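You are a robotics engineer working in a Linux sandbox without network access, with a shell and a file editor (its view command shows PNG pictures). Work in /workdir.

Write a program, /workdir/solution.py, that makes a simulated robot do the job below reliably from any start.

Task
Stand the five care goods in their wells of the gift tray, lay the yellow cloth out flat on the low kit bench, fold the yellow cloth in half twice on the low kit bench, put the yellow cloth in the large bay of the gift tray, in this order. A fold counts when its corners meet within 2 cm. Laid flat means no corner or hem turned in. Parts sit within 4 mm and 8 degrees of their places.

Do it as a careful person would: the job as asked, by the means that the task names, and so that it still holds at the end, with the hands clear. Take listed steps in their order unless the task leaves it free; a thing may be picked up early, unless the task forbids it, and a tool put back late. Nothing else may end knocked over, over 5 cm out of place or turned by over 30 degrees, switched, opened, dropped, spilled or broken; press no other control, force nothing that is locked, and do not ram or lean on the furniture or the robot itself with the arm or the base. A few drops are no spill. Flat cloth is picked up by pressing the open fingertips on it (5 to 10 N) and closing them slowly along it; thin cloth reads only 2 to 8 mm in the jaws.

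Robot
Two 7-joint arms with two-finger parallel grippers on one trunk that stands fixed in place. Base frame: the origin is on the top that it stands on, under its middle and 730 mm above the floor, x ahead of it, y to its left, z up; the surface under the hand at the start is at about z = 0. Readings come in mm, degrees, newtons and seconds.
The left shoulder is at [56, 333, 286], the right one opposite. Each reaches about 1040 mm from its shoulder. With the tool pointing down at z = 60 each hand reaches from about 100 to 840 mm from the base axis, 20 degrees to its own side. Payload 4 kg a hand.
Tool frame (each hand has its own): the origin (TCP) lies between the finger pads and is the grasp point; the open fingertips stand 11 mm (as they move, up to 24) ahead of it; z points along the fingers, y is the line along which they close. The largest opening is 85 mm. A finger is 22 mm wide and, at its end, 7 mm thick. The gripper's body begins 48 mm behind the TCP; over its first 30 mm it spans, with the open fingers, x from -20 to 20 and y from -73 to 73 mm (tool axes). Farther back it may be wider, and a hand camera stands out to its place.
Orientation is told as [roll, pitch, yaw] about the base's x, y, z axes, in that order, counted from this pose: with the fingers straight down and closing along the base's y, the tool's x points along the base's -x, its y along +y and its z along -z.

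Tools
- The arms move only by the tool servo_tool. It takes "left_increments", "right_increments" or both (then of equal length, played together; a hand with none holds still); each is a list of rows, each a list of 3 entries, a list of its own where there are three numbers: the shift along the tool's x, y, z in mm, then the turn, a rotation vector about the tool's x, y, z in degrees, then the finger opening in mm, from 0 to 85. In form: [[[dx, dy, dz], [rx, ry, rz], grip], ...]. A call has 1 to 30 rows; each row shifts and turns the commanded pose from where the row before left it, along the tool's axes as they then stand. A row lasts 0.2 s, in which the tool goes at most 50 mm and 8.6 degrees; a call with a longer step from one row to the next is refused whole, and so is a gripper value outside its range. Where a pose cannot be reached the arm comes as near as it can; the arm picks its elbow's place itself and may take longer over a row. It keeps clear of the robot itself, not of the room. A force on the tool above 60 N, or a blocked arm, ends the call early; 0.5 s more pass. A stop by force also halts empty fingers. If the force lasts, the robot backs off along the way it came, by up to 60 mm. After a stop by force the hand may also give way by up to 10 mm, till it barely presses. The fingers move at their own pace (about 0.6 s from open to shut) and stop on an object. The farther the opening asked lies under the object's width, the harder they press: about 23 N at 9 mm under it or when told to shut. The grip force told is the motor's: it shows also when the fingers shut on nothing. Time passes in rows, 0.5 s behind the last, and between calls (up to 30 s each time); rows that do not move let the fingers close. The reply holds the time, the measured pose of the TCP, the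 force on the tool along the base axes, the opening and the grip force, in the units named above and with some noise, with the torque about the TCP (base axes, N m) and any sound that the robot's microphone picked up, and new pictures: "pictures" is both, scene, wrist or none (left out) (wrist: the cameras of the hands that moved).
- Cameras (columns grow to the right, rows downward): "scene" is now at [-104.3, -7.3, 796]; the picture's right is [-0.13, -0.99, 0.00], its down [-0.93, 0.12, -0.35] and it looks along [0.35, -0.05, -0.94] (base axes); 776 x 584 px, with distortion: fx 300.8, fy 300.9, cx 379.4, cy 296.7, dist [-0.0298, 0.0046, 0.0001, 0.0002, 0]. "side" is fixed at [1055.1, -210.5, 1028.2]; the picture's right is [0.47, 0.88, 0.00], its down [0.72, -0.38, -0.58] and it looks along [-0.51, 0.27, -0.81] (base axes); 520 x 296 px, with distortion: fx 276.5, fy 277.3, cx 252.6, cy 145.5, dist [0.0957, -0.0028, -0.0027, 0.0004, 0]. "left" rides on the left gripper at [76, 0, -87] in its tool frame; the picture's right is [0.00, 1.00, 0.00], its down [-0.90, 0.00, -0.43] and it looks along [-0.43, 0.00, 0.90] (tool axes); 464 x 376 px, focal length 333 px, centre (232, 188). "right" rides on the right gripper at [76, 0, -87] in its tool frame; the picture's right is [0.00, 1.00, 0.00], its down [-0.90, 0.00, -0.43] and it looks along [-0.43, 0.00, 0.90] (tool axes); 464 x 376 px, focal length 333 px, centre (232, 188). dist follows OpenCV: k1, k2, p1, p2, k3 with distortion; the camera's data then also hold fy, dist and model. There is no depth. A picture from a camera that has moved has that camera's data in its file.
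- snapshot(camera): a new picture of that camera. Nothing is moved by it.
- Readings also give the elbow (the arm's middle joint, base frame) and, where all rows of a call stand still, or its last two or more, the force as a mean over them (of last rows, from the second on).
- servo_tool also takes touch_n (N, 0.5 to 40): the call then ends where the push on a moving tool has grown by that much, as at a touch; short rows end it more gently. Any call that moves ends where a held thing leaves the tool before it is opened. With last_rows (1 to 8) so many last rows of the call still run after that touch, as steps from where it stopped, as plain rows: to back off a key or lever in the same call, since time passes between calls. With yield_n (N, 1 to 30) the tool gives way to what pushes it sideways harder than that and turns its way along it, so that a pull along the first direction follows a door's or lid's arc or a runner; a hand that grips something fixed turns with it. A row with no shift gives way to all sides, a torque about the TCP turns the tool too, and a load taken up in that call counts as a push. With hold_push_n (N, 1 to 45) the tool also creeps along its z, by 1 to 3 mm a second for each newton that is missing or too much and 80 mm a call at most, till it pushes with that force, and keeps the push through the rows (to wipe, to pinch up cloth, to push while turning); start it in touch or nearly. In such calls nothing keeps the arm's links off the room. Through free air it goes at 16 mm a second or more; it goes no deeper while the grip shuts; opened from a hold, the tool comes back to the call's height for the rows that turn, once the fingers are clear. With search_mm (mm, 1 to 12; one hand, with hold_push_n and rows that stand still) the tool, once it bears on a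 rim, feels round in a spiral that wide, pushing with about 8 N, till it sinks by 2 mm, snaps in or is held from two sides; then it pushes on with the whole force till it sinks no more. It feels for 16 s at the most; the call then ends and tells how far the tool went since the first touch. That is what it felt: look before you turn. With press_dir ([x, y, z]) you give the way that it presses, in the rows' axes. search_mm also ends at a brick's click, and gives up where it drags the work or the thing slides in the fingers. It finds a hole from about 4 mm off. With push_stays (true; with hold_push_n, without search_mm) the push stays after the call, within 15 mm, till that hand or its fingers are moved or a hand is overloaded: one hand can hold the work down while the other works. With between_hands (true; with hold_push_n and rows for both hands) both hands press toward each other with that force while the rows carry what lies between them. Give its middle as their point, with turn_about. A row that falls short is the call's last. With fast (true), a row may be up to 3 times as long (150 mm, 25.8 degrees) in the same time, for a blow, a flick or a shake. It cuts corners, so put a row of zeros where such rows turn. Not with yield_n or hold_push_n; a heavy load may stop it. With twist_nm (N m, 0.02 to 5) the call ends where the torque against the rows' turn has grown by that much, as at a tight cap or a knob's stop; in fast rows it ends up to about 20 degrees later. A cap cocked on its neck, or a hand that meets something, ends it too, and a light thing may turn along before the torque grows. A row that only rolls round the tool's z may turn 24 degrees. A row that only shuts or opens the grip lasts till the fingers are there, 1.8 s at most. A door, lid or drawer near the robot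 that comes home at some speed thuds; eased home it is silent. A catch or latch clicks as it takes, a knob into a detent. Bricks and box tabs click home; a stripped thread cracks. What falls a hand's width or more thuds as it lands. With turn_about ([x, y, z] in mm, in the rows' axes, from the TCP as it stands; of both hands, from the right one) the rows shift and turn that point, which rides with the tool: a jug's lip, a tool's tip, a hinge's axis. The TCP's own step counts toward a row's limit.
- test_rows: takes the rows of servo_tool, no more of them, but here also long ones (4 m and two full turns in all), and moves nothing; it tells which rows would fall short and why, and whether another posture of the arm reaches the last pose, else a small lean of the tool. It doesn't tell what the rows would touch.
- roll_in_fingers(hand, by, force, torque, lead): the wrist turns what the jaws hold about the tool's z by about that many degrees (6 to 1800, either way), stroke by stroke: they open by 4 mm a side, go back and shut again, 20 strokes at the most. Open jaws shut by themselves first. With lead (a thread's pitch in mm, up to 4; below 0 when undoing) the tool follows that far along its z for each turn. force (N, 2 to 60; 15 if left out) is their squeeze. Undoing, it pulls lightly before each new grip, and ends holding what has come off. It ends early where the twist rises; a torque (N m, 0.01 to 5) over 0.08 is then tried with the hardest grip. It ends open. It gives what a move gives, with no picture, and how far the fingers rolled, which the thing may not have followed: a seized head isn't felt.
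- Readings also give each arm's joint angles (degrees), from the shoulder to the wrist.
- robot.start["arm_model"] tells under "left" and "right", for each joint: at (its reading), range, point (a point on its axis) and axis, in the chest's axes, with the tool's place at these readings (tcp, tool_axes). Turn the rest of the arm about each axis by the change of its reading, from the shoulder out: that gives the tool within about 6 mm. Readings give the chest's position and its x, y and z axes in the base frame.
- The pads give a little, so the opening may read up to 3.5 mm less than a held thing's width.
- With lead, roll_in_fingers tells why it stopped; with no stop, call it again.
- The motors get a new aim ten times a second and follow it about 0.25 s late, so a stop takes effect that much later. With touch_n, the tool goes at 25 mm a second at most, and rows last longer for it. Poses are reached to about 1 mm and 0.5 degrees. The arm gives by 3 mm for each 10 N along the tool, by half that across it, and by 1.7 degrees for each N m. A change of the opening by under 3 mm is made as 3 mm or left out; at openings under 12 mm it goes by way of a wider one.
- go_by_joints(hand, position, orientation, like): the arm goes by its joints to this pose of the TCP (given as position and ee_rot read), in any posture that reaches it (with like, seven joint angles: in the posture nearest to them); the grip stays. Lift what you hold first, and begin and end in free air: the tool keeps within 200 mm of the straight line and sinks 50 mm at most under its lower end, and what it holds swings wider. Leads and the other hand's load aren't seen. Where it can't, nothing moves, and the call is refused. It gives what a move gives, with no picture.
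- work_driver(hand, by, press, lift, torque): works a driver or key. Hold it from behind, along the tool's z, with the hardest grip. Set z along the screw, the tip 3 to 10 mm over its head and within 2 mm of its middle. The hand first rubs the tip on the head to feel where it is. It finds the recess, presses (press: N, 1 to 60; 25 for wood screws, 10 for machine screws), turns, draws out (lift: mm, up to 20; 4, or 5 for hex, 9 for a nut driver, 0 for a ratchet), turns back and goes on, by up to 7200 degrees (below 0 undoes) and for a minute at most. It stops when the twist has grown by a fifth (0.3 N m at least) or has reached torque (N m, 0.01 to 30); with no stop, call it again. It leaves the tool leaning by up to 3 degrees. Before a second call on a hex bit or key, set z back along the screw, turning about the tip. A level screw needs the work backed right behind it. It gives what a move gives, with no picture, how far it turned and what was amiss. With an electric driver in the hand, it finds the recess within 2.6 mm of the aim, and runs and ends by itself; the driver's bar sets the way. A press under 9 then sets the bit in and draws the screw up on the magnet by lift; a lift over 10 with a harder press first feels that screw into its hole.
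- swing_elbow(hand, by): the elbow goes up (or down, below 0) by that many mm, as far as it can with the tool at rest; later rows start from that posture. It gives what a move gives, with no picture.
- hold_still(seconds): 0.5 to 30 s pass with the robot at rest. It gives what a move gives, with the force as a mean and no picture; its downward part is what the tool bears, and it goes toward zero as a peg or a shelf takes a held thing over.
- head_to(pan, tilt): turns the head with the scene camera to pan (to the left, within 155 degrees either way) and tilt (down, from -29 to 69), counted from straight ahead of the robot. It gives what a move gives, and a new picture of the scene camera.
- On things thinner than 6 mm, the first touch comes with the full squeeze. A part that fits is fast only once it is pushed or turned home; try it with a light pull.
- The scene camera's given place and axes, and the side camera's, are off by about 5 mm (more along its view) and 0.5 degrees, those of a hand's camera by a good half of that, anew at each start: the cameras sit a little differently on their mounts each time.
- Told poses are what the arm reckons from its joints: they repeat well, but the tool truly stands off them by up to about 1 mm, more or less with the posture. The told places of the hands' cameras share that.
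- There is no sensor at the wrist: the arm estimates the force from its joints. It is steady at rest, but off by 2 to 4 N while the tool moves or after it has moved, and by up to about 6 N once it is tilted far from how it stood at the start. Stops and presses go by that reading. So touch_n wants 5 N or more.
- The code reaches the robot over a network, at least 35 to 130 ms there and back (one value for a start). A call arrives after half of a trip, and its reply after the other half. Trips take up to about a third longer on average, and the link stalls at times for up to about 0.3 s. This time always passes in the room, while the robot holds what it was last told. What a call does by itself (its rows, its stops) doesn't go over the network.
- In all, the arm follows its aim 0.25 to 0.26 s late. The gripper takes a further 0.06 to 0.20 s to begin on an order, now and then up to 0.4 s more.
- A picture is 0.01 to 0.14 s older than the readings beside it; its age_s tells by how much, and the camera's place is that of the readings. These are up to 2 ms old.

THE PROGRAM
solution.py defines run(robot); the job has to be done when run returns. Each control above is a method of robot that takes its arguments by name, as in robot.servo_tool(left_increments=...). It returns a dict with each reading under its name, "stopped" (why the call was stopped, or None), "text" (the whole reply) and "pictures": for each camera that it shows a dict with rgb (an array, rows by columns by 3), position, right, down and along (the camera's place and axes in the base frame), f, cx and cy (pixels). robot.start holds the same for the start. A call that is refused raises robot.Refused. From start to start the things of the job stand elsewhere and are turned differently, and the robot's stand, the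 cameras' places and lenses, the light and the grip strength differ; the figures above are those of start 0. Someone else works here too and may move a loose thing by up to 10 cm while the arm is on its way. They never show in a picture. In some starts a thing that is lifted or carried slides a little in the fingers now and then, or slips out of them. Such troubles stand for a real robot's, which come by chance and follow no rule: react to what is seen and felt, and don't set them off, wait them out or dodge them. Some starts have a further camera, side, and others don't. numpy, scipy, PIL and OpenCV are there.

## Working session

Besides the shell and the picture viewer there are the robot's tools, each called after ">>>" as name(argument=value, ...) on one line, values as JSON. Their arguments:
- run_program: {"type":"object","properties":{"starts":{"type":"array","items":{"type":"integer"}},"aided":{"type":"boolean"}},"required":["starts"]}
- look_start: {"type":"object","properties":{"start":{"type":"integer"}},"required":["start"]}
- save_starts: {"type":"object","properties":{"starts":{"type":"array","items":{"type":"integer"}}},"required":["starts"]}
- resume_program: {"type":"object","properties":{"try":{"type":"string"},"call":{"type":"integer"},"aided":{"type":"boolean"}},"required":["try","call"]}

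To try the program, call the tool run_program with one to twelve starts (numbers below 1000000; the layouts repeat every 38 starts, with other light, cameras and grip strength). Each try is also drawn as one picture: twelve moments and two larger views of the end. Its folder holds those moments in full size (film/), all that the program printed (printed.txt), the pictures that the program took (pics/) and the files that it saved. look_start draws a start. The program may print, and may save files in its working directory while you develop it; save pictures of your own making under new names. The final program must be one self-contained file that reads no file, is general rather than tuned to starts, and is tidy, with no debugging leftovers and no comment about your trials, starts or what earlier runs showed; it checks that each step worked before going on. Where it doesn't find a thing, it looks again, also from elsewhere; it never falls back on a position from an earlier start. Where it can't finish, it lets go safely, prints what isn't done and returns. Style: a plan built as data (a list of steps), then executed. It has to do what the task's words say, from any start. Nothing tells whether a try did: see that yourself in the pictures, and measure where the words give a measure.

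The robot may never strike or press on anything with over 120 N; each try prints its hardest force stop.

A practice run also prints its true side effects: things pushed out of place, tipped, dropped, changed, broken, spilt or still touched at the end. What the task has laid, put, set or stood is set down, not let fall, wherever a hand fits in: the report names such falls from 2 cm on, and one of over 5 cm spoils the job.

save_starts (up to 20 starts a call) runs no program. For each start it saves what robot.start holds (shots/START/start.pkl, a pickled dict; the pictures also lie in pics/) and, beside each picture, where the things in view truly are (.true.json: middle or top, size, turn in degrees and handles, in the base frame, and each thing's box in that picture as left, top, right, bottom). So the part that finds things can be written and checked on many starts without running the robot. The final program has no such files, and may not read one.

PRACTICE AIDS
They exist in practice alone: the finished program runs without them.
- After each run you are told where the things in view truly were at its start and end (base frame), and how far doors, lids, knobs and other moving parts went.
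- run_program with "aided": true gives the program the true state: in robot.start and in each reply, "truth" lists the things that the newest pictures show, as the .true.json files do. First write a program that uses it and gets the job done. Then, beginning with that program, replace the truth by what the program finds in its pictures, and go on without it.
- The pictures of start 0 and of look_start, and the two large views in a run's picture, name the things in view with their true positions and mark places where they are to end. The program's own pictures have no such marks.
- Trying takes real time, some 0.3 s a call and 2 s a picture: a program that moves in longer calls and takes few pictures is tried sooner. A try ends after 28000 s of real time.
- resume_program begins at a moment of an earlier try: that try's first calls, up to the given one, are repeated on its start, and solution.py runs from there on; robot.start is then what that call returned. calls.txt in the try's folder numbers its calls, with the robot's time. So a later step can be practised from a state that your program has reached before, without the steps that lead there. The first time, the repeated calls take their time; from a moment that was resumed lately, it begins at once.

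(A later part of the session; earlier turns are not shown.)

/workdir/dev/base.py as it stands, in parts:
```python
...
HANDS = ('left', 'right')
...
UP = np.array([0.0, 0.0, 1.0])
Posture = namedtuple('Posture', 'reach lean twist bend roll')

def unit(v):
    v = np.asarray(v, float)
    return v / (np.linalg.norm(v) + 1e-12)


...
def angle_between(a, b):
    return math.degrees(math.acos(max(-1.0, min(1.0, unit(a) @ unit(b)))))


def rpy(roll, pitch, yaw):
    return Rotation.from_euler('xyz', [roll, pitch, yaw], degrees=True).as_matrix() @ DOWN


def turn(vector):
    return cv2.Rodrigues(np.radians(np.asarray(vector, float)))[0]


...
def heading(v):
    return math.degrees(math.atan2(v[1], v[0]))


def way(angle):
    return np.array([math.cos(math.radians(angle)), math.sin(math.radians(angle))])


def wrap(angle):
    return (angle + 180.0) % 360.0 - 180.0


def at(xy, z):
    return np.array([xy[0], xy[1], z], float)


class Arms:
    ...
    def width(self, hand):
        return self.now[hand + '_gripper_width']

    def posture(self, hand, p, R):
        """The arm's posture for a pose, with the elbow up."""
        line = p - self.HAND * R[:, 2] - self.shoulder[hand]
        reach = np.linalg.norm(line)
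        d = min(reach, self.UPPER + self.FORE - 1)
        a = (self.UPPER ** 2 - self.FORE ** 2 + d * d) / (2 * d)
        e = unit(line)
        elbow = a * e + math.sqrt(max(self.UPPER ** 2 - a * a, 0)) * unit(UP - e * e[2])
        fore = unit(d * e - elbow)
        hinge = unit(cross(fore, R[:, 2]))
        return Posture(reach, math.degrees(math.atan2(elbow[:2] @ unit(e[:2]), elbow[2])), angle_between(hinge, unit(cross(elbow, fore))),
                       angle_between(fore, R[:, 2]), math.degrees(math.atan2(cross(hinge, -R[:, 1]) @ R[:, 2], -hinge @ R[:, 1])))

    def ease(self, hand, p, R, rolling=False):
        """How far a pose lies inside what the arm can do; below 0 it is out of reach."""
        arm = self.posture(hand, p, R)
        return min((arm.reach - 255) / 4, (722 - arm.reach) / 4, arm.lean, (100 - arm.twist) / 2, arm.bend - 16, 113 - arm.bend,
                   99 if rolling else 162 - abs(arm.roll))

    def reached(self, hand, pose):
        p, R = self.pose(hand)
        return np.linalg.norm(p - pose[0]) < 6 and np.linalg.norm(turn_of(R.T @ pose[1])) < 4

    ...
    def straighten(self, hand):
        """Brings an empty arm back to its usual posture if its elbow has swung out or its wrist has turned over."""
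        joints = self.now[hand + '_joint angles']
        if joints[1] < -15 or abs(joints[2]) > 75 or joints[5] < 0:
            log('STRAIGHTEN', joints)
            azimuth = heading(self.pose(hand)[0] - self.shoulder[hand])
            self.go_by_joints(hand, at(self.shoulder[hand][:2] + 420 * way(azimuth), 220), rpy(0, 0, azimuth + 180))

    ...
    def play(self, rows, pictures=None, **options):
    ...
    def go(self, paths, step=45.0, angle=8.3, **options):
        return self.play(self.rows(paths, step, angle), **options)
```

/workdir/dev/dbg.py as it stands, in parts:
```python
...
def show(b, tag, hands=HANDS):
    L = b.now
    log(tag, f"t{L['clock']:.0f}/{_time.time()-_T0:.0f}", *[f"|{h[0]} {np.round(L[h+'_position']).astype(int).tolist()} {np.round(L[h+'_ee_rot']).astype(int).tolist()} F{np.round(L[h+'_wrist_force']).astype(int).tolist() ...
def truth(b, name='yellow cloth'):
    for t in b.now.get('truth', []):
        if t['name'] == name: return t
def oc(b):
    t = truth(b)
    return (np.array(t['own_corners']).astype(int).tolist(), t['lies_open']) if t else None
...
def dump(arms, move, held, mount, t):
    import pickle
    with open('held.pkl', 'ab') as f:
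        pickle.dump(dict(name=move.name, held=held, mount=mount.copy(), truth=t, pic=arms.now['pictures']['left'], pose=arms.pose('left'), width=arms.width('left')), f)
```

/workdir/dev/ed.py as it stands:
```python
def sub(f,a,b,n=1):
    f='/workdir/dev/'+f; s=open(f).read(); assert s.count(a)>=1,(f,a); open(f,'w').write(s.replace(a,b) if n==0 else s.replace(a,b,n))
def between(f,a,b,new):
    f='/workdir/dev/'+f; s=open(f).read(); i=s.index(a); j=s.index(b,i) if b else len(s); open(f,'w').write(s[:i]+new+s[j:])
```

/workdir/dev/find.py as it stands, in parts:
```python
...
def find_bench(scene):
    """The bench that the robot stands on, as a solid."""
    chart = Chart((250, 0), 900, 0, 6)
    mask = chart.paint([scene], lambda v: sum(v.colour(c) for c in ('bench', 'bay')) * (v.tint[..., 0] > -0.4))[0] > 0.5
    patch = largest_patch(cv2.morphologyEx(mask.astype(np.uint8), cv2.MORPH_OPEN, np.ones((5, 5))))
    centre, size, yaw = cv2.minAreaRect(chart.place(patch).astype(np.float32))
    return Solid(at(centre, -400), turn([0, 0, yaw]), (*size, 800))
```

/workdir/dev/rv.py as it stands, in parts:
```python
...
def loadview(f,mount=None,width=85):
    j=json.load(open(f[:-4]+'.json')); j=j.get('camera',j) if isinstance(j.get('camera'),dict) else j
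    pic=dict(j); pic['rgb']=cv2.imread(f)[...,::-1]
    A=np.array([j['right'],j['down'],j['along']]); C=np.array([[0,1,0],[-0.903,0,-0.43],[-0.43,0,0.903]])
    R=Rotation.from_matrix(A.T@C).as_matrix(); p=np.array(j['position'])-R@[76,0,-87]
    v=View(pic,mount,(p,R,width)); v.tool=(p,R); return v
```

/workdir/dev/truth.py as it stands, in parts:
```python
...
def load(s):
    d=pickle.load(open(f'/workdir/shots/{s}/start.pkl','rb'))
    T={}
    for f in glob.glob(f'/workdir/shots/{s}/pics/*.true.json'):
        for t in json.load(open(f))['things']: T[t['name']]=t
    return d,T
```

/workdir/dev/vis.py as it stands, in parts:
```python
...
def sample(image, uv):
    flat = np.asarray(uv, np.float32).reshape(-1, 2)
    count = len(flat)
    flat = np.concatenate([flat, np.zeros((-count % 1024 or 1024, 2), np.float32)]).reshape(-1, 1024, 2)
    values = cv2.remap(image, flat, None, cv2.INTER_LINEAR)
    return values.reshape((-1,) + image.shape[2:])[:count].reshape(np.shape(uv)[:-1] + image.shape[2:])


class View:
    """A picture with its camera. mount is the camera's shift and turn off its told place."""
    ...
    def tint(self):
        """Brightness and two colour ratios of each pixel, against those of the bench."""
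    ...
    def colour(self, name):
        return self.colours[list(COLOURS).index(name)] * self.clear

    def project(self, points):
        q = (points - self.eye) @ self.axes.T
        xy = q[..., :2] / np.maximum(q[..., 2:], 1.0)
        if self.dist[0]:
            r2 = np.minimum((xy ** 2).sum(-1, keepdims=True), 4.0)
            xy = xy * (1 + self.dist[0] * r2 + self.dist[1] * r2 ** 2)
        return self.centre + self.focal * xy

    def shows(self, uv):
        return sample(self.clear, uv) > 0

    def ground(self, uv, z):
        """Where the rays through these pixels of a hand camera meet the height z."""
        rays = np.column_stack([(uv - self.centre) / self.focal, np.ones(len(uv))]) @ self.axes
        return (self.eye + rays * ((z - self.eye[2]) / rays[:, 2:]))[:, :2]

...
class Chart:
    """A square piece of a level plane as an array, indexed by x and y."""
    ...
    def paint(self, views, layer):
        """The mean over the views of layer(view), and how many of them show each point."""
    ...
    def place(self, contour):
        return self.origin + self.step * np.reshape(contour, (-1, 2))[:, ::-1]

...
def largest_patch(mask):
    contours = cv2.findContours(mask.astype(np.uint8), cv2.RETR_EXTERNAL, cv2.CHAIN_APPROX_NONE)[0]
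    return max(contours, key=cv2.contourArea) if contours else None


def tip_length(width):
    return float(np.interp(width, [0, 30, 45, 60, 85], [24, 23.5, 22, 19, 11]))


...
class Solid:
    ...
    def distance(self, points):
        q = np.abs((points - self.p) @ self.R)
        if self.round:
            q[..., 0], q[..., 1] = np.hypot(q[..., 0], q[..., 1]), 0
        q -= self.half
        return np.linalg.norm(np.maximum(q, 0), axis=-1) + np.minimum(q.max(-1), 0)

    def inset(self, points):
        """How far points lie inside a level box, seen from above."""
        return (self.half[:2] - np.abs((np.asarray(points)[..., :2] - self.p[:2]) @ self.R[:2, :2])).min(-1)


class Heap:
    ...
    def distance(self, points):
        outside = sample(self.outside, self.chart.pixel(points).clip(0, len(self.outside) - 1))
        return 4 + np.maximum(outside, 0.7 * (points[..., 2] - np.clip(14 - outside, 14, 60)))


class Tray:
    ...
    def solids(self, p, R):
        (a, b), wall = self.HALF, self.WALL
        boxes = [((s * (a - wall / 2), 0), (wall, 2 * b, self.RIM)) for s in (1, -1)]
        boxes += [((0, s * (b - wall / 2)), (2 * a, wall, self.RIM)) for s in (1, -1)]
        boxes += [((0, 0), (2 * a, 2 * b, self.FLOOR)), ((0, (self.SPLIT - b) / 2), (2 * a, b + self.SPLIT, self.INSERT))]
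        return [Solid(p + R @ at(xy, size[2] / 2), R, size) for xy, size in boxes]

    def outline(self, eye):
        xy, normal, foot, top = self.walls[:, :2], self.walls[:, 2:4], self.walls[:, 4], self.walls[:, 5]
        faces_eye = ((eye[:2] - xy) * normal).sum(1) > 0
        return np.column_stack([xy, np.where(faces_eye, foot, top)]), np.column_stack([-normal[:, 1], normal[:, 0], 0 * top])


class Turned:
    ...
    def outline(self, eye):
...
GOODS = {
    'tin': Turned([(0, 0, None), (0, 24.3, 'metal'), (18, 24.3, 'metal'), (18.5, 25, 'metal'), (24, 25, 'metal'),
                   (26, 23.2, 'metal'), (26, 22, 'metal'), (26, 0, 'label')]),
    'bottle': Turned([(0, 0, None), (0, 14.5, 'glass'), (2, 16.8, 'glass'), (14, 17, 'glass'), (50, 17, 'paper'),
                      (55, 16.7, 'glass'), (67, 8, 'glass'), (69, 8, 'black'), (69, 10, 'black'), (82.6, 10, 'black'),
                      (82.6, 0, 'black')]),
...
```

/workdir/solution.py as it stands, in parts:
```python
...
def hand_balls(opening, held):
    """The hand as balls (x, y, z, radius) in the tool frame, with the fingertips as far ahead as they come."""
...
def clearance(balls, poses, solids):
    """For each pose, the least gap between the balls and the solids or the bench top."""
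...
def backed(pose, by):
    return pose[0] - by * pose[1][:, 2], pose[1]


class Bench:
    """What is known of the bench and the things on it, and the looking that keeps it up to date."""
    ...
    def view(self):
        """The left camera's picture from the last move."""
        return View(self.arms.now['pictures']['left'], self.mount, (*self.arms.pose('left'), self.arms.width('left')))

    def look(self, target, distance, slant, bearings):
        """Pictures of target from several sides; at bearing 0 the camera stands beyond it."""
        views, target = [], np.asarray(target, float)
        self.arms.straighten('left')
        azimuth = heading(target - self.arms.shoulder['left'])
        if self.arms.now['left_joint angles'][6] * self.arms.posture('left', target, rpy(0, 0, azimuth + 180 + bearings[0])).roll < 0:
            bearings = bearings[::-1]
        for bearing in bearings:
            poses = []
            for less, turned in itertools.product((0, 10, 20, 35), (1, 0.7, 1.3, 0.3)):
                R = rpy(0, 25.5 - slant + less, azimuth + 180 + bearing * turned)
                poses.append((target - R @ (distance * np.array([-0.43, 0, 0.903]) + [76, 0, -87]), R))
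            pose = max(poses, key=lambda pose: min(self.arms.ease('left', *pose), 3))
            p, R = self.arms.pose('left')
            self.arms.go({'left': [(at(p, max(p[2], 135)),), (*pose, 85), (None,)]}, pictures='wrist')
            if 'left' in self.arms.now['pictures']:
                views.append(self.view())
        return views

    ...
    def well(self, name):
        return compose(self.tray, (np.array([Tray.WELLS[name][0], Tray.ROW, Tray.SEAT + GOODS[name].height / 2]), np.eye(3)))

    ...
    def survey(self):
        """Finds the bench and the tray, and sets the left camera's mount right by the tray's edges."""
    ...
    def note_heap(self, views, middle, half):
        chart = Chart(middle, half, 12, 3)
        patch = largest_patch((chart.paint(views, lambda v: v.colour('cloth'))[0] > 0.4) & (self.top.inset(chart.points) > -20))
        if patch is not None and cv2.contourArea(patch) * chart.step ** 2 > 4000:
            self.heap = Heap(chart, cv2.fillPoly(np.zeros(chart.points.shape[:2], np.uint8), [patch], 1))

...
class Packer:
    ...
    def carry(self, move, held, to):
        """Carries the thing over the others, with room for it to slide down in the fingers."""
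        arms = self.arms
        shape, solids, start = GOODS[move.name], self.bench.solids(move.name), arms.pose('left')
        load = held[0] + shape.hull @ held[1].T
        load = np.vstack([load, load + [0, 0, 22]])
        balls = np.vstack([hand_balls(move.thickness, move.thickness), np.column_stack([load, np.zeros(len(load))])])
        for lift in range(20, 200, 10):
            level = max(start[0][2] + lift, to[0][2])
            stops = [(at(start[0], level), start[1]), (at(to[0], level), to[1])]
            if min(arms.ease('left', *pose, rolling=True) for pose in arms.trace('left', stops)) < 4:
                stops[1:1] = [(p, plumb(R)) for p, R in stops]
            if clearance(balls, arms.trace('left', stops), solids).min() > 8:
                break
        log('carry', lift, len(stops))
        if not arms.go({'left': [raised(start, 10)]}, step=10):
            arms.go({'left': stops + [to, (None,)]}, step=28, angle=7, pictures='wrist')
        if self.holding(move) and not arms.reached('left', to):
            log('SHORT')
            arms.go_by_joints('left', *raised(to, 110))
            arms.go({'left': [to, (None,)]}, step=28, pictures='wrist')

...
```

```bash
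cd /workdir/dev; cat > sheet.py <<'EOF'


# ---------------------------------------------------------------- seeing the cloth

SIDE = 288.0
Tip = namedtuple('Tip', 'index point sides runs angle worth')


def left_of(v):
    return np.array([-v[1], v[0]])


def fit_line(points):
    """A point on the line through these points, its direction (first to last) and their spread about it."""
    middle = points.mean(0)
    _, spread, axes = np.linalg.svd(points - middle, full_matrices=False)
    return middle, axes[0] * math.copysign(1, axes[0] @ (points[-1] - points[0])), spread[1] / math.sqrt(len(points))


def meeting(a, b):
    return a[0] + a[1] * ((b[0] - a[0]) @ left_of(b[1])) / (a[1] @ left_of(b[1]) + 1e-9)


class Sheet:
    """The cloth as it lies: the outline that all the pictures agree on, anticlockwise, and the tips on it."""
    STEP = 2.0

    def __init__(self, views, middle):
        self.views, self.chart = views, Chart(middle, 330, 2, 1.25)
        yellow, shown = 1.0, False
        for view in views:
            uv = view.project(self.chart.points)
            yellow = np.minimum(yellow, np.where(view.shows(uv), sample(view.colour('cloth'), uv), 1))
            shown |= view.shows(uv)
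        mask = cv2.morphologyEx(((yellow > 0.4) & shown).astype(np.uint8), cv2.MORPH_CLOSE, np.ones((3, 3)))
        patch = largest_patch(cv2.morphologyEx(mask, cv2.MORPH_OPEN, np.ones((2, 2)), anchor=(0, 0)) if False else mask)
        self.share = 0 if patch is None else cv2.contourArea(patch) * self.chart.step ** 2 / SIDE ** 2
        if self.share < 0.04:
            return
        self.mask = cv2.fillPoly(0 * mask, [patch], 1)
        self.middle = self.chart.points[self.mask > 0].mean(0)[:2]
        self.whole = bool(shown[cv2.dilate(self.mask, np.ones((9, 9))) > 0].all())
        ring = self.chart.place(patch)
        ring = ring[::-1] if cv2.contourArea(ring.astype(np.float32), True) < 0 else ring
        ring = sum(np.roll(ring, k, 0) for k in (-1, 0, 1)) / 3
        along = np.concatenate([[0], np.cumsum(np.linalg.norm(np.diff(ring, axis=0), axis=1))])
        self.ring = np.column_stack([np.interp(np.arange(0, along[-1], self.STEP), along, c) for c in ring.T])
        self.tips = sorted(self.find_tips(), key=lambda tip: -tip.worth)

    def stretch(self, index, start, end):
        """The outline from start to end millimetres on from one of its points."""
        steps = np.arange(0, abs(end - start) + 1, self.STEP) * math.copysign(1, end - start) + start
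        return self.ring[(index + np.rint(steps / self.STEP).astype(int)) % len(self.ring)]

    def run(self, index, sign):
        """The far end of the straight stretch of outline that begins at one of its points."""
        points = self.stretch(index, 0, sign * 1.2 * SIDE)
        for n in range(8, len(points)):
            chord = points[n] - points[2]
            if np.abs((points[2:n] - points[2]) @ left_of(unit(chord))).max() > 2.5 + 0.022 * np.linalg.norm(chord):
                return points[n - 3]
        return points[-1]

    @functools.cached_property
    def creases(self):
        """How sharply the shading changes inside the outline."""
        shade = self.chart.paint(self.views, lambda view: view.tint[..., 0])[0]
        inside = cv2.erode(self.mask, np.ones((7, 7))).astype(np.float32)
        fine, coarse = (cv2.GaussianBlur(shade * inside, (0, 0), s) / (cv2.GaussianBlur(inside, (0, 0), s) + 1e-6) for s in (1.5, 6))
        return np.abs(fine - coarse) * inside

    def find_tips(self):
        ahead, behind = (np.roll(self.ring, k, 0) - self.ring for k in (-8, 8))
        turned = np.degrees(np.arctan2(behind[:, 1] * ahead[:, 0] - behind[:, 0] * ahead[:, 1], (ahead * behind).sum(1))) % 360
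        for index in np.flatnonzero((turned < 140) & (turned <= np.min([np.roll(turned, k) for k in range(-7, 8)], 0))):
            lines = [fit_line(self.stretch(index, sign * 5, sign * 38)) for sign in (1, -1)]
            point = meeting(*lines)
            blunt = np.linalg.norm(self.stretch(index, -10, 10) - point, axis=1).min()
            point = point if blunt < 8 else self.ring[index]
            ends = [self.run(index, sign) - point for sign in (1, -1)]
            angle = angle_between(lines[0][1], lines[1][1])
            near = (np.linalg.norm(self.chart.points[..., :2] - point, axis=-1) < 48) & (self.mask > 0)
            crease = np.percentile(self.creases[near], 97)
            doubts = ((angle - 88) / 16, max(blunt - 2, 0) / 4, max(lines[0][2], lines[1][2]) / 1.5, max(crease - 0.04, 0) / 0.08)
            log('   tip', point, round(angle), blunt, lines[0][2], lines[1][2], int(1000 * crease), [round(np.linalg.norm(e)) for e in ends])
            yield Tip(index, point, [line[1] for line in lines], ends, angle, 1 / (1 + sum(d * d for d in doubts)))

    @functools.cached_property
    def corners(self):
        """The corners, anticlockwise, of the four straight lines that fit the outline best."""
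        box = cv2.boxPoints(cv2.minAreaRect(self.ring.astype(np.float32))).astype(float)
        box = box[::-1] if cv2.contourArea(box.astype(np.float32), True) < 0 else box
        lines = []
        for a, b in zip(box, np.roll(box, -1, 0)):
            along, length = unit(b - a), np.linalg.norm(b - a)
            points = self.ring[(np.abs((self.ring - (a + b) / 2) @ along) < 0.42 * length)
                               & ((self.ring - (a + b) / 2) @ left_of(along) < (self.middle - (a + b) / 2) @ left_of(along))]
            lines.append(fit_line(points) if len(points) > 5 else (a, along))
        return np.array([meeting(lines[k - 1], lines[k]) for k in range(4)])

    def misfit(self, length, width):
        """How far the outline is from a rectangle of this size, in millimetres."""
        sides = np.linalg.norm(self.corners - np.roll(self.corners, -1, 0), axis=1)
        sizes = min(np.abs(sides - np.tile(size, 2)).max() for size in ((length, width), (width, length)))
        missing = max(np.linalg.norm(self.ring - corner, axis=1).min() for corner in self.corners)
        quad = self.corners.astype(np.float32)
        astray = max(abs(cv2.pointPolygonTest(quad, tuple(point), True)) for point in self.ring[::3])
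        return sizes, missing, astray
EOF
sed -i 's/largest_patch(cv2.morphologyEx(mask, cv2.MORPH_OPEN, np.ones((2, 2)), anchor=(0, 0)) if False else mask)/largest_patch(mask)/' sheet.py
cat > cloth.py <<'EOF'


# ---------------------------------------------------------------- handling the cloth

Pinch = namedtuple('Pinch', 'xy across width')
Hold = namedtuple('Hold', 'merit pinches forward length gap')
Stance = namedtuple('Stance', 'centre angle gap z lean')
SIGN = {'left': 1, 'right': -1}


def leaning(toward, angle):
    """The turn that moves the hand's body toward a direction."""
    return turn(angle * at(left_of(toward), 0))


def corner_pinch(point, a, b):
    inward = unit(unit(a) + unit(b))
    return Pinch(point + 24 * inward, heading(inward) + 90, 36)


class Carry:
    """One or two hands that hold the cloth, as a rigid pair; angle is the heading from the right to the left one."""

    def __init__(self, hands, yaws, forward, splay):
        self.hands, self.yaws, self.forward, self.splay = hands, yaws, forward, splay

    def pose(self, hand, stance):
        out = SIGN[hand] * way(stance.angle)
        R = leaning(way(stance.angle + self.forward), stance.lean) @ leaning(out, self.splay) @ rpy(0, 0, stance.angle + self.yaws[hand])
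        return at(stance.centre + out * stance.gap / 2, stance.z) - tip_length(0) * R[:, 2], R

    def paths(self, stances):
        return {hand: [self.pose(hand, stance) for stance in stances] for hand in self.hands}


def blend(a, b, count):
    return [Stance(*(u + (v - u) * (k + 1) / count for u, v in zip(a, b))) for k in range(count)]


class Folder:
    """Opens, folds and packs the cloth."""

    def __init__(self, arms, bench):
        self.arms, self.bench = arms, bench
        self.sheet = None
        self.where = bench.heap.p[:2] if bench.heap else None
        bench.heap = None
        grid = Chart((400, 0), 120, 0, 10).points.reshape(-1, 3)
        self.centre = grid[(np.minimum(self.room(grid), 250) - 0.4 * np.linalg.norm(grid - [410, 0, 0], axis=1)).argmax(), :2]
        log('centre', self.centre, self.room(at(self.centre, 0)[None]))

    def room(self, points):
        """How far points on the bench lie from its edges, the things on it and the robot's own feet."""
        feet = [np.linalg.norm(points[:, :2] - foot[:2], axis=1) - 110 for foot in (*self.arms.shoulder.values(), np.zeros(2))]
        return np.min([self.bench.top.inset(points), *feet] + [solid.distance(points) for solid in self.bench.solids()], 0)

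    def park(self):
        p = self.arms.pose('right')[0]
        home = self.arms.shoulder['right'] + [330, -20, -70]
        if np.linalg.norm(p - home) > 20:
            self.arms.go({'right': [(at(p, max(p[2], 135)),), (home, rpy(0, 0, 180), 85)]})
        self.arms.straighten('right')

    def glance(self, pan):
        """Where the head camera sees the cloth, or None."""
        self.arms.now = self.arms.robot.head_to(pan=pan, tilt=62)
        self.bench.note_heap([View(self.arms.now['pictures']['scene'])], self.bench.top.p, 720)
        heap, self.bench.heap = self.bench.heap, None
        return heap and heap.p[:2]

    def see(self):
        """Finds the cloth and takes its outline."""
        self.park()
        for pan in (0, 0, 25, -25, 50):
            where = self.glance(pan) if self.where is None else self.where
            if where is None:
                continue
            log('  SEE', where)
            sheet = Sheet(self.bench.look(at(where, 0), 420, 13, (-85, 85)), where)
            keep(self.arms, self.bench, sheet, where)
            self.where = sheet.middle if sheet.share > 0.04 else None
            if self.where is not None and (sheet.whole or np.linalg.norm(sheet.middle - where) < 30):
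                self.sheet = sheet
                return sheet
        return None

    def route(self, carry, pick, angle, hold, centre, lean):
        """The stances that lift the cloth till it hangs, and those that then lay it down by drawing it forward."""
        forward, length = way(angle + carry.forward), hold.length
        start = centre - forward * (length / 2 + 60)
        high = Stance(centre if len(carry.hands) == 2 else start, angle, pick.gap, length + 35, 0)
        lift = [pick._replace(z=45)] + blend(pick._replace(z=45), high, 2 + int(abs(angle - pick.angle) / 20))
        profile = ((0, length + 35, 0), (20, length - 5, 0), (60, length - 35, 0.2), (length + 20, 30, 0.8), (length + 60, 6 + 0.25 * lean, 1))
        return lift, [Stance(start + s * forward, angle, hold.gap or pick.gap, z, share * lean) for s, z, share in profile]

    def margin(self, carry, stances, length):
        """How much room the arms and the laid cloth have on a route; below 0 it can't be taken."""
        arms, paths, worst = self.arms, carry.paths(stances), 30
        for hand, poses in paths.items():
            rolls = np.unwrap([arms.posture(hand, *pose).roll for pose in poses], period=360)
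            worst = min(worst, 162 - np.abs(rolls).max(), *(arms.ease(hand, *pose, passing=True) for pose in poses))
            if worst < 0:
                return worst
            worst = min(worst, 20 + clearance(hand_balls(40, 0), poses, self.bench.solids()).min() * 10)
        if len(paths) == 2:
            worst = min(worst, *(3 * arms.apart(*poses) for poses in zip(*paths.values())))
        end, forward = stances[-1], way(stances[-1].angle + carry.forward)
        cloth = [at(end.centre - back * forward + side * (end.gap / 2 + 20) * way(end.angle), 0)
                 for back in np.linspace(-20, length + 30, 5) for side in (-1, 0, 1)]
        return min(worst, self.room(np.array(cloth)).min() / 2 + 3)

    def plan(self, hold, angles=None, lean=0, splay=0):
        """Chooses the hands, how they are turned and which way the cloth is laid: (carry, pinches, lift, lay) or None."""
        best, pair = (0, None), len(hold.pinches) == 2
        orders = [dict(zip(HANDS, p)) for p in itertools.permutations(hold.pinches)] if pair else [{h: hold.pinches[0]} for h in HANDS]
        for pinches in orders:
            places = np.array([pinch.xy for pinch in pinches.values()])
            angle = 90 + wrap(heading(places[0] - places[-1]) - 90) if pair else hold.forward
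            if pair and abs(angle - 90) > 115:
                continue
            pick = Stance(places.mean(0), angle, np.linalg.norm(places[0] - places[-1]), 0, 0)
            forwards = (90, -90) if hold.forward is None else (math.copysign(90, wrap(hold.forward - angle)) if pair else 0,)
            ends = angles or (range(0, 181, 15) if pair else [angle + wrap(a - angle) for a in range(0, 360, 15)])
            for forward, *flips in itertools.product(forwards, *[(90, -90)] * len(pinches)):
                carry = Carry(list(pinches), {h: p.across + flip - angle for (h, p), flip in zip(pinches.items(), flips)}, forward, splay)
                if any(self.arms.ease(hand, *carry.pose(hand, pick)) < 0 for hand in pinches):
                    continue
                for end in ends:
                    lift, lay = self.route(carry, pick, end, hold, self.centre, lean)
                    margin = self.margin(carry, [pick] + lift + lay, hold.length)
                    worth = margin and min(margin, 15) / (1 + abs(end - angle) / 200)
                    if worth > best[0]:
                        best = worth, (carry, pinches, pick, lift, lay)
        log('  plan', best[0], best[1] and [list(best[1][1]), round(best[1][2].angle), round(best[1][4][0].angle), best[1][0].forward])
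        return best[1]

    def press(self, hands, widths, force):
        """Sets the fingertips on the bench and slides them to the given openings."""
        arms = self.arms
        arms.go({h: [(arms.pose(h)[0] - UP * (arms.pose(h)[0][2] - 10),)] for h in hands}, step=4, touch_n=6)
        rows = {h: [[[0, 0, 0], [0, 0, 0], arms.grip[h] + (widths[h] - arms.grip[h]) * share] for share in (0.5, 1)] for h in hands}
        arms.play(rows, hold_push_n=force)

    def pinch(self, carry, pinches, pick, force, slack):
        """Pinches the cloth up with each hand; true if all of them have it."""
        arms = self.arms
        for hand in carry.hands:
            p, R = carry.pose(hand, pick._replace(z=95))
            here = arms.pose(hand)[0]
            aside = at(SIGN[hand] * way(pick.angle) * max(0, 220 - pick.gap) * (hand == 'right'), 0) * (len(pinches) - 1)
            arms.go({hand: [(at(here, max(here[2], 135)),), (p + aside, R, pinches[hand].width), (p,)]})
        if carry.hands == ['right']:
            pass
        groups = [[hand] for hand in carry.hands] if slack or len(pinches) == 1 else [carry.hands]
        for hands in groups:
            arms.go({h: [carry.pose(h, pick._replace(z=30 if slack else 12)), (None,)] for h in hands}, step=25)
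            self.press(hands, dict.fromkeys(hands, 0), force)
            show(arms, '  pinched', hands)
            if hands is not groups[-1]:
                arms.go({h: [carry.pose(h, pick._replace(z=12, gap=pick.gap - 2 * slack))] for h in hands}, step=15)
        arms.go(carry.paths([pick._replace(z=45, gap=pick.gap - slack * (len(groups) - 1))]), step=15)
        return self.holding(carry)

    def holding(self, carry):
        return all(self.arms.width(hand) > 0.5 for hand in carry.hands)

    def let_go(self, carry, width, pressing):
        arms = self.arms
        if pressing:
            self.press(carry.hands, dict.fromkeys(carry.hands, width), 4)
        else:
            arms.go({h: [(None, None, width), (None,)] for h in carry.hands})
        arms.go({h: [backed(arms.pose(h), 15), backed(arms.pose(h), 80)] for h in carry.hands}, step=25)
        if len(carry.hands) == 2:
            (p, _), (q, _) = map(arms.pose, HANDS)
            arms.go({'right': [(q + unit(q - p) * max(0, 230 - np.linalg.norm(q - p)),)]})

    def spread(self, hold):
        """Lifts the cloth by one or two places, pulls it taut between them and lays it down again."""
        arms, plan = self.arms, self.plan(hold)
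        if not plan:
            return False
        carry, pinches, pick, lift, lay = plan
        if carry.hands == ['right']:
            arms.go({'left': [(arms.shoulder['left'] + [400, 40, -50], rpy(0, 0, 180))]})
        if self.pinch(carry, pinches, pick, 8, 20):
            lift = [s._replace(gap=max(s.gap - 20, min(s.gap, 115))) for s in lift]
            arms.go(carry.paths(lift), step=30)
            show(arms, '  up', carry.hands)
            if len(pinches) == 2 and self.holding(carry):
                arms.go(carry.paths([lift[-1]._replace(gap=hold.gap + 15)]), step=1.5, touch_n=5)
                gap = np.linalg.norm(arms.pose('left')[0] - arms.pose('right')[0])
                show(arms, f'  taut {pick.gap:.0f} {hold.gap:.0f} {gap:.0f}')
                lay = [s._replace(gap=gap - 4) for s in lay]
            log('   hang', oc(arms))
            for _ in range(3):
                if not arms.go(carry.paths(lay[:1] * 3 + lay[1:]), step=28):
                    break
            show(arms, '  laid', carry.hands)
            self.where = self.centre
        else:
            show(arms, '  MISSED', carry.hands)
        self.let_go(carry, 38, True)
        return True

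    def holds(self, sheet, tired):
        """Ways to take hold of the cloth that would open it further."""
        for tip in sheet.tips:
            first = corner_pinch(tip.point, *tip.sides)
            yield Hold(0.2 * tip.worth + 9 * tired * tip.worth, (first,), heading(tip.point - first.xy), 1.33 * SIDE, 0)
            for run, sign in zip(tip.runs, (1, -1)):
                length, along = np.linalg.norm(run), unit(run)
                inward = sign * left_of(along)
                if 0.88 * SIDE < length < 1.08 * SIDE:
                    far = [t for t in sheet.tips if np.linalg.norm(t.point - tip.point - run) < 18]
                    second = corner_pinch(far[0].point if far else tip.point + run, -along, inward)
                    yield Hold(tip.worth * (2.2 + (far[0].worth if far else 0)), (first, second), heading(-inward), SIDE - 20, length - 34)
                elif 150 < length < SIDE:
                    second = Pinch(tip.point + run - 22 * along + 14 * inward, heading(along), 36)
                    yield Hold(tip.worth * 2 * length / SIDE, (first, second), heading(-inward), SIDE - 10, length - 39)
                reach = np.linalg.norm(sheet.ring - tip.point, axis=1)
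                if reach.max() > 1.15 * SIDE and length > 50:
                    head, edge = sheet.ring[reach.argmax()], tip.point + min(length - 5, 85) * along + 15 * inward
                    axis = unit(edge - head)
                    pinches = Pinch(head + 24 * axis, heading(axis) + 90, 40), Pinch(edge, heading(axis) + 90, 34)
                    yield Hold(tip.worth * (0.5 + min(length, 90) / 150), pinches, heading(sign * left_of(axis)) + 180, 0.9 * SIDE,
                               np.linalg.norm(edge - head) - 24)
        for a, b in itertools.combinations(sheet.tips, 2):
            if 140 < np.linalg.norm(a.point - b.point) < 1.04 * SIDE:
                pinches = corner_pinch(a.point, *a.sides), corner_pinch(b.point, *b.sides)
                outward = left_of(a.point - b.point) * np.sign(left_of(a.point - b.point) @ (a.point - sheet.middle))
                yield Hold(2.2 * a.worth * b.worth, pinches, heading(outward), SIDE - 20, SIDE - 34)

    def lay_flat(self):
        best, stalled = 0, 0
        for _ in range(ROUNDS):
            sheet = self.see()
            if not sheet:
                return False
            log('SHEET', round(sheet.share, 2), sheet.middle, np.array(sheet.misfit(SIDE, SIDE)), oc(self.arms))
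            if max(sheet.misfit(SIDE, SIDE)) < 10:
                return True
            best, stalled = (sheet.share, 0) if sheet.share > best + 0.03 or sheet.share > 0.85 else (best, stalled + 1)
            for hold in sorted(self.holds(sheet, stalled > 2), key=lambda hold: -hold.merit)[:12]:
                log(' HOLD', round(hold.merit, 2), [np.round(p.xy).tolist() for p in hold.pinches], hold.gap)
                if self.spread(hold):
                    best, stalled = (0, 0) if len(hold.pinches) == 1 else (best, stalled)
                    break
        return False
EOF
python3 - <<'EOF'
from ed import *
sub('base.py',"'reach lean twist bend roll'","'elbow reach lean twist bend roll'")
sub('base.py',"return Posture(reach,","return Posture(self.shoulder[hand] + elbow, reach,")
sub('base.py',"rolling=False","passing=False")
sub('base.py',"(722 - arm.reach) / 4, arm.lean, ","(722 - arm.reach) / 4, arm.lean + 12 * passing, ")
sub('base.py',"99 if rolling else","99 if passing else")
sub('goods.py',"rolling=True","passing=True")
sub('base.py',"    def reached(",'''    def apart(self, *poses):
        """The least gap between the two hands and forearms."""
        parts = [[0, 0, z, 47] for z in range(-125, -340, -35)] + [[78, y, -100, 22] for y in (-25, 25)]
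        parts = np.array(parts + [[0, y, -68, 20] for y in (-50, 0, 50)] + [[-30, 0, -100, 23]])
        balls = []
        for hand, (p, R) in zip(HANDS, poses):
            fore = np.linspace(p - self.HAND * R[:, 2], self.posture(hand, p, R).elbow, 7)
            balls.append((np.vstack([p + parts[:, :3] @ R.T, fore]), np.concatenate([parts[:, 3], np.full(7, 55)])))
        (a, ra), (b, rb) = balls
        return (np.linalg.norm(a[:, None] - b, axis=-1) - ra[:, None] - rb).min()

    def reached(''')
sub('goods.py',"""            for less, turned in itertools.product((0, 10, 20, 35), (1, 0.7, 1.3, 0.3)):""","""            for nearer, less, turned in itertools.product((1, 0.85, 0.7), (0, 10, 20), (1, 0.7, 1.3)):""")
sub('goods.py',"(target - R @ (distance * np","(target - R @ (nearer * distance * np")
open('dbg.py','a').write('''
def keep(arms, bench, sheet, where):
    import pickle
    with open('sheets.pkl', 'ab') as f:
        pickle.dump(dict(views=[v.raw for v in sheet.views], mount=bench.mount.copy(), where=where, truth=truth(arms), clock=arms.now['clock']), f)
''')
sub('goods.py',"""        return View(self.arms.now['pictures']['left'], self.mount, (*self.arms.pose('left'), self.arms.width('left')))""","""        view = View(self.arms.now['pictures']['left'], self.mount, (*self.arms.pose('left'), self.arms.width('left')))
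        view.raw = self.arms.now['pictures']['left'], (*self.arms.pose('left'), self.arms.width('left'))  #DBG
        return view""")
EOF
cat > mk.sh <<'EOF'
#!/bin/bash
cd /workdir/dev; cat base.py dbg.py vis.py find.py goods.py sheet.py cloth.py "$@" > ../solution.py; python3 -m py_compile ../solution.py
EOF
cat > x5.py <<'EOF'
ROUNDS=6
def run(robot):
    arms=Arms(robot); bench=Bench(arms)
    ok=bench.survey() and Folder(arms,bench).lay_flat()
    print(ok); log('DONE',ok,arms.now['clock'])
EOF
./mk.sh x5.py
cat > t16.py <<'EOF'
import sys,glob,json,time; sys.path.insert(0,'/workdir/dev')
from truth import load
from rv import loadview,pics
import rv
exec(open('/workdir/solution.py').read())
def log(*a): print(*[np.round(x,1) if isinstance(x,(float,np.ndarray)) else x for x in a])
class Rb: pass
def setup(s):
    d,T=load(s); rb=Rb(); rb.start=d; arms=Arms(rb); b=Bench(arms); v=View(d['pictures']['scene']); b.top=find_bench(v)
    c=np.array([322,371.]) if s not in (6,18,20,31,34) else np.array([286,336.]); b.tray=at(c,0),turn([0,0,45]); b.note_heap([v],c,520)
    for k in GOODS: b.goods[k]=b.well(k)
    return Folder(arms,b)
if __name__=='__main__':
  for s,fs in ((17,['006_start17/pics/001_left']),(17,['006_start17/pics/010_right']),(17,['005_start17/pics/014_right']),(17,['007_start17/pics/023_right']),(17,['007_start17/pics/035_right']),(14,['006_start14/pics/001_left'])):
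    F=setup(s); V=[loadview(f'/workdir/runs/{f}.png') for f in fs]; t0=time.time()
    sh=Sheet(V,V[0].ground(np.array([[232,188.]]),0)[0]); print(fs,round(sh.share,2),sh.whole,np.round(sh.misfit(SIDE,SIDE)),[round(t.worth,2) for t in sh.tips])
    for h in sorted(F.holds(sh,0),key=lambda h:-h.merit)[:2]: print(round(h.merit,2),[p.xy.round() for p in h.pinches]); F.plan(h)
    print(time.time()-t0)
EOF
export OMP_NUM_THREADS=1 OPENBLAS_NUM_THREADS=1; python3 t16.py 2>&1 | grep -v "^centre"
```

```text
   tip [519.  256.4] 86 1.2 0.2 0.2 22 [103, 74]
   tip [668.4 259.1] 86 2.9 0.9 0.4 52 [63, 106]
   tip [677.1 269.8] 73 0.6 0.2 1.2 52 [52, 28]
   tip [722.8 296.4] 104 1.0 0.5 0.2 53 [57, 54]
   tip [683.2 475.3] 117 1.3 1.4 1.0 93 [26, 33]
   tip [665.4 500.2] 86 3.4 0.3 1.5 105 [59, 20]
   tip [555.2 391.5] 106 3.3 1.6 0.4 283 [26, 50]
   tip [564.2 372. ] 122 3.7 0.2 2.1 251 [89, 7]
['006_start17/pics/001_left'] 0.35 True [176.  19.  35.] [np.float64(0.96), np.float64(0.68), np.float64(0.47), np.float64(0.4), np.float64(0.36), np.float64(0.18), np.float64(0.08), np.float64(0.07)]
1.43 [array([538., 271.]), array([649., 274.])]
  plan 0 None
0.99 [array([538., 271.]), array([700., 305.])]
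  plan 0 None
0.22323155403137207
   tip [440.8 -69.9] 99 3.1 0.8 0.6 58 [101, 54]
   tip [533.1 -28.9] 112 1.1 0.7 0.3 125 [107, 98]
   tip [504.6 115.7] 108 1.2 0.0 0.3 27 [95, 114]
   tip [408.6 115.7] 97 1.1 0.3 0.0 20 [79, 95]
   tip [373.5  20.5] 100 1.5 0.2 1.4 146 [44, 30]
['006_start17/pics/010_right'] 0.25 False [181.  39.  28.] [np.float64(0.73), np.float64(0.52), np.float64(0.38), np.float64(0.24), np.float64(0.22)]
0.83 [array([424.,  98.]), array([447., -47.])]
  plan 0 None
0.43 [array([447., -47.]), array([491.,  96.])]
  plan 4.7 [['left', 'right'], 73, 60, -90.0]
0.5081427097320557
   tip [384.6 -96.6] 94 1.3 0.4 0.3 32 [65, 105]
   tip [510.2 -83.6] 147 5.1 0.3 2.7 112 [44, 27]
   tip [587.3  33.7] 152 7.7 3.0 0.3 39 [33, 109]
   tip [607.2 104. ] 24 16.4 2.4 0.4 166 [20, 42]
   tip [618.6 119.7] 104 1.7 2.0 1.1 177 [12, 36]
   tip [619.1 135.1] 106 1.2 0.5 2.9 184 [35, 15]
   tip [589.  159.7] 95 2.7 0.4 0.2 185 [135, 36]
   tip [398.9  13.9] 103 3.5 0.4 0.8 199 [107, 40]
['005_start17/pics/014_right'] 0.35 False [281.  79.  54.] [np.float64(0.84), np.float64(0.22), np.float64(0.16), np.float64(0.15), np.float64(0.11), np.float64(0.05), np.float64(0.04), np.float64(0.03)]
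0.17 [array([403., -81.])]
  plan 11.4 [['left'], -140, -90, 0]
0.08 [array([403., -81.]), array([564.,  38.])]
  plan 8.5 [['left', 'right'], 37, 60, -90.0]
0.592144250869751
   tip [ 286.  -122.8] 51 9.8 1.6 0.8 52 [21, 63]
   tip [ 553.9 -131.6] 87 1.1 0.3 0.3 20 [289, 216]
   tip [512.2 154.7] 87 0.8 0.3 0.3 19 [178, 68]
   tip [357.7 135.4] 172 6.1 1.6 0.7 243 [32, 156]
   tip [315.2 125.9] 136 1.3 2.5 1.5 406 [17, 14]
   tip [293.8  98. ] 124 1.0 2.9 1.6 349 [9, 18]
['007_start17/pics/023_right'] 0.81 False [81. 22. 27.] [np.float64(0.96), np.float64(0.96), np.float64(0.09), np.float64(0.04), np.float64(0.03), np.float64(0.03)]
3.05 [array([ 535., -116.]), array([498., 135.])]
  plan 8.5 [['left', 'right'], 98, 135, -90.0]
2.04 [array([ 535., -116.]), array([498., 136.])]
  plan 8.6 [['left', 'right'], 99, 135, -90.0]
0.6957657337188721
   tip [ 279.1 -131.5] 82 2.5 0.4 0.2 38 [284, 292]
   tip [ 561.9 -128.4] 77 0.9 0.5 0.3 30 [169, 46]
   tip [548.7  34.3] 172 43.8 2.5 0.4 61 [14, 163]
   tip [567.2 132.8] 83 3.2 0.3 0.3 85 [42, 42]
   tip [278.2 160.9] 78 1.9 0.3 0.3 22 [291, 50]
['007_start17/pics/035_right'] 0.94 False [53. 33. 38.] [np.float64(0.8), np.float64(0.68), np.float64(0.65), np.float64(0.63), np.float64(0.01)]
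2.31 [array([ 295., -113.]), array([295., 144.])]
  plan 0 None
2.26 [array([ 295., -113.]), array([ 545., -112.])]
  plan 0 None
0.400679349899292
   tip [652.8 242.3] 83 2.9 0.7 0.5 49 [33, 56]
   tip [669.4 265.8] 83 1.0 0.3 2.1 30 [116, 21]
   tip [747.9 355.2] 92 2.1 0.3 0.2 27 [95, 122]
   tip [673.  416.2] 59 1.7 0.6 0.2 44 [46, 93]
   tip [699.1 450.6] 54 0.3 0.9 0.9 42 [43, 29]
   tip [645.5 492.9] 83 2.9 0.4 0.9 41 [91, 33]
   tip [554.8 344.9] 107 3.5 0.2 0.9 225 [18, 31]
   tip [573.4 331.1] 12 19.5 3.0 2.4 219 [9, 21]
   tip [574.6 350.2] 77 4.9 2.5 3.1 267 [33, 1]
   tip [586.9 309.1] 177 180.6 3.1 3.3 154 [7, 13]
   tip [526.5 291.5] 54 9.4 0.3 2.1 109 [92, 21]
['006_start14/pics/001_left'] 0.31 True [190.  33.  49.] [np.float64(0.91), np.float64(0.74), np.float64(0.67), np.float64(0.32), np.float64(0.23), np.float64(0.17), np.float64(0.12), np.float64(0.09), np.float64(0.07), np.float64(0.02), np.float64(0.0)]
1.47 [array([724., 353.]), array([635., 258.])]
  plan 0 None
1.35 [array([724., 353.]), array([646., 469.])]
  plan 0 None
0.2583327293395996
```

```bash
cd /workdir/dev; python3 - <<'EOF'
from ed import *
sub('base.py',"arm.bend - 16","2 * (arm.bend - 8)")
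sub('cloth.py',"        if carry.hands == ['right']:\n            pass\n","")
EOF
./mk.sh x5.py; export OMP_NUM_THREADS=1 OPENBLAS_NUM_THREADS=1; python3 t16.py 2>&1 | grep -v "  tip" | cut -c1-100 | sed -n '1,2p;24,33p'
```

```text
centre [400. -40.] [241.1]
['006_start17/pics/001_left'] 0.35 True [176.  19.  35.] [np.float64(0.96), np.float64(0.68), np.flo
3.05 [array([ 535., -116.]), array([498., 135.])]
  plan 11.9 [['left', 'right'], 98, 150, -90.0]
2.04 [array([ 535., -116.]), array([498., 136.])]
  plan 11.9 [['left', 'right'], 99, 150, -90.0]
0.6684119701385498
centre [400. -40.] [241.1]
['007_start17/pics/035_right'] 0.94 False [53. 33. 38.] [np.float64(0.8), np.float64(0.68), np.float
2.31 [array([ 295., -113.]), array([295., 144.])]
  plan 5.7 [['left', 'right'], 90, 105, 90.0]
2.26 [array([ 295., -113.]), array([ 545., -112.])]
```

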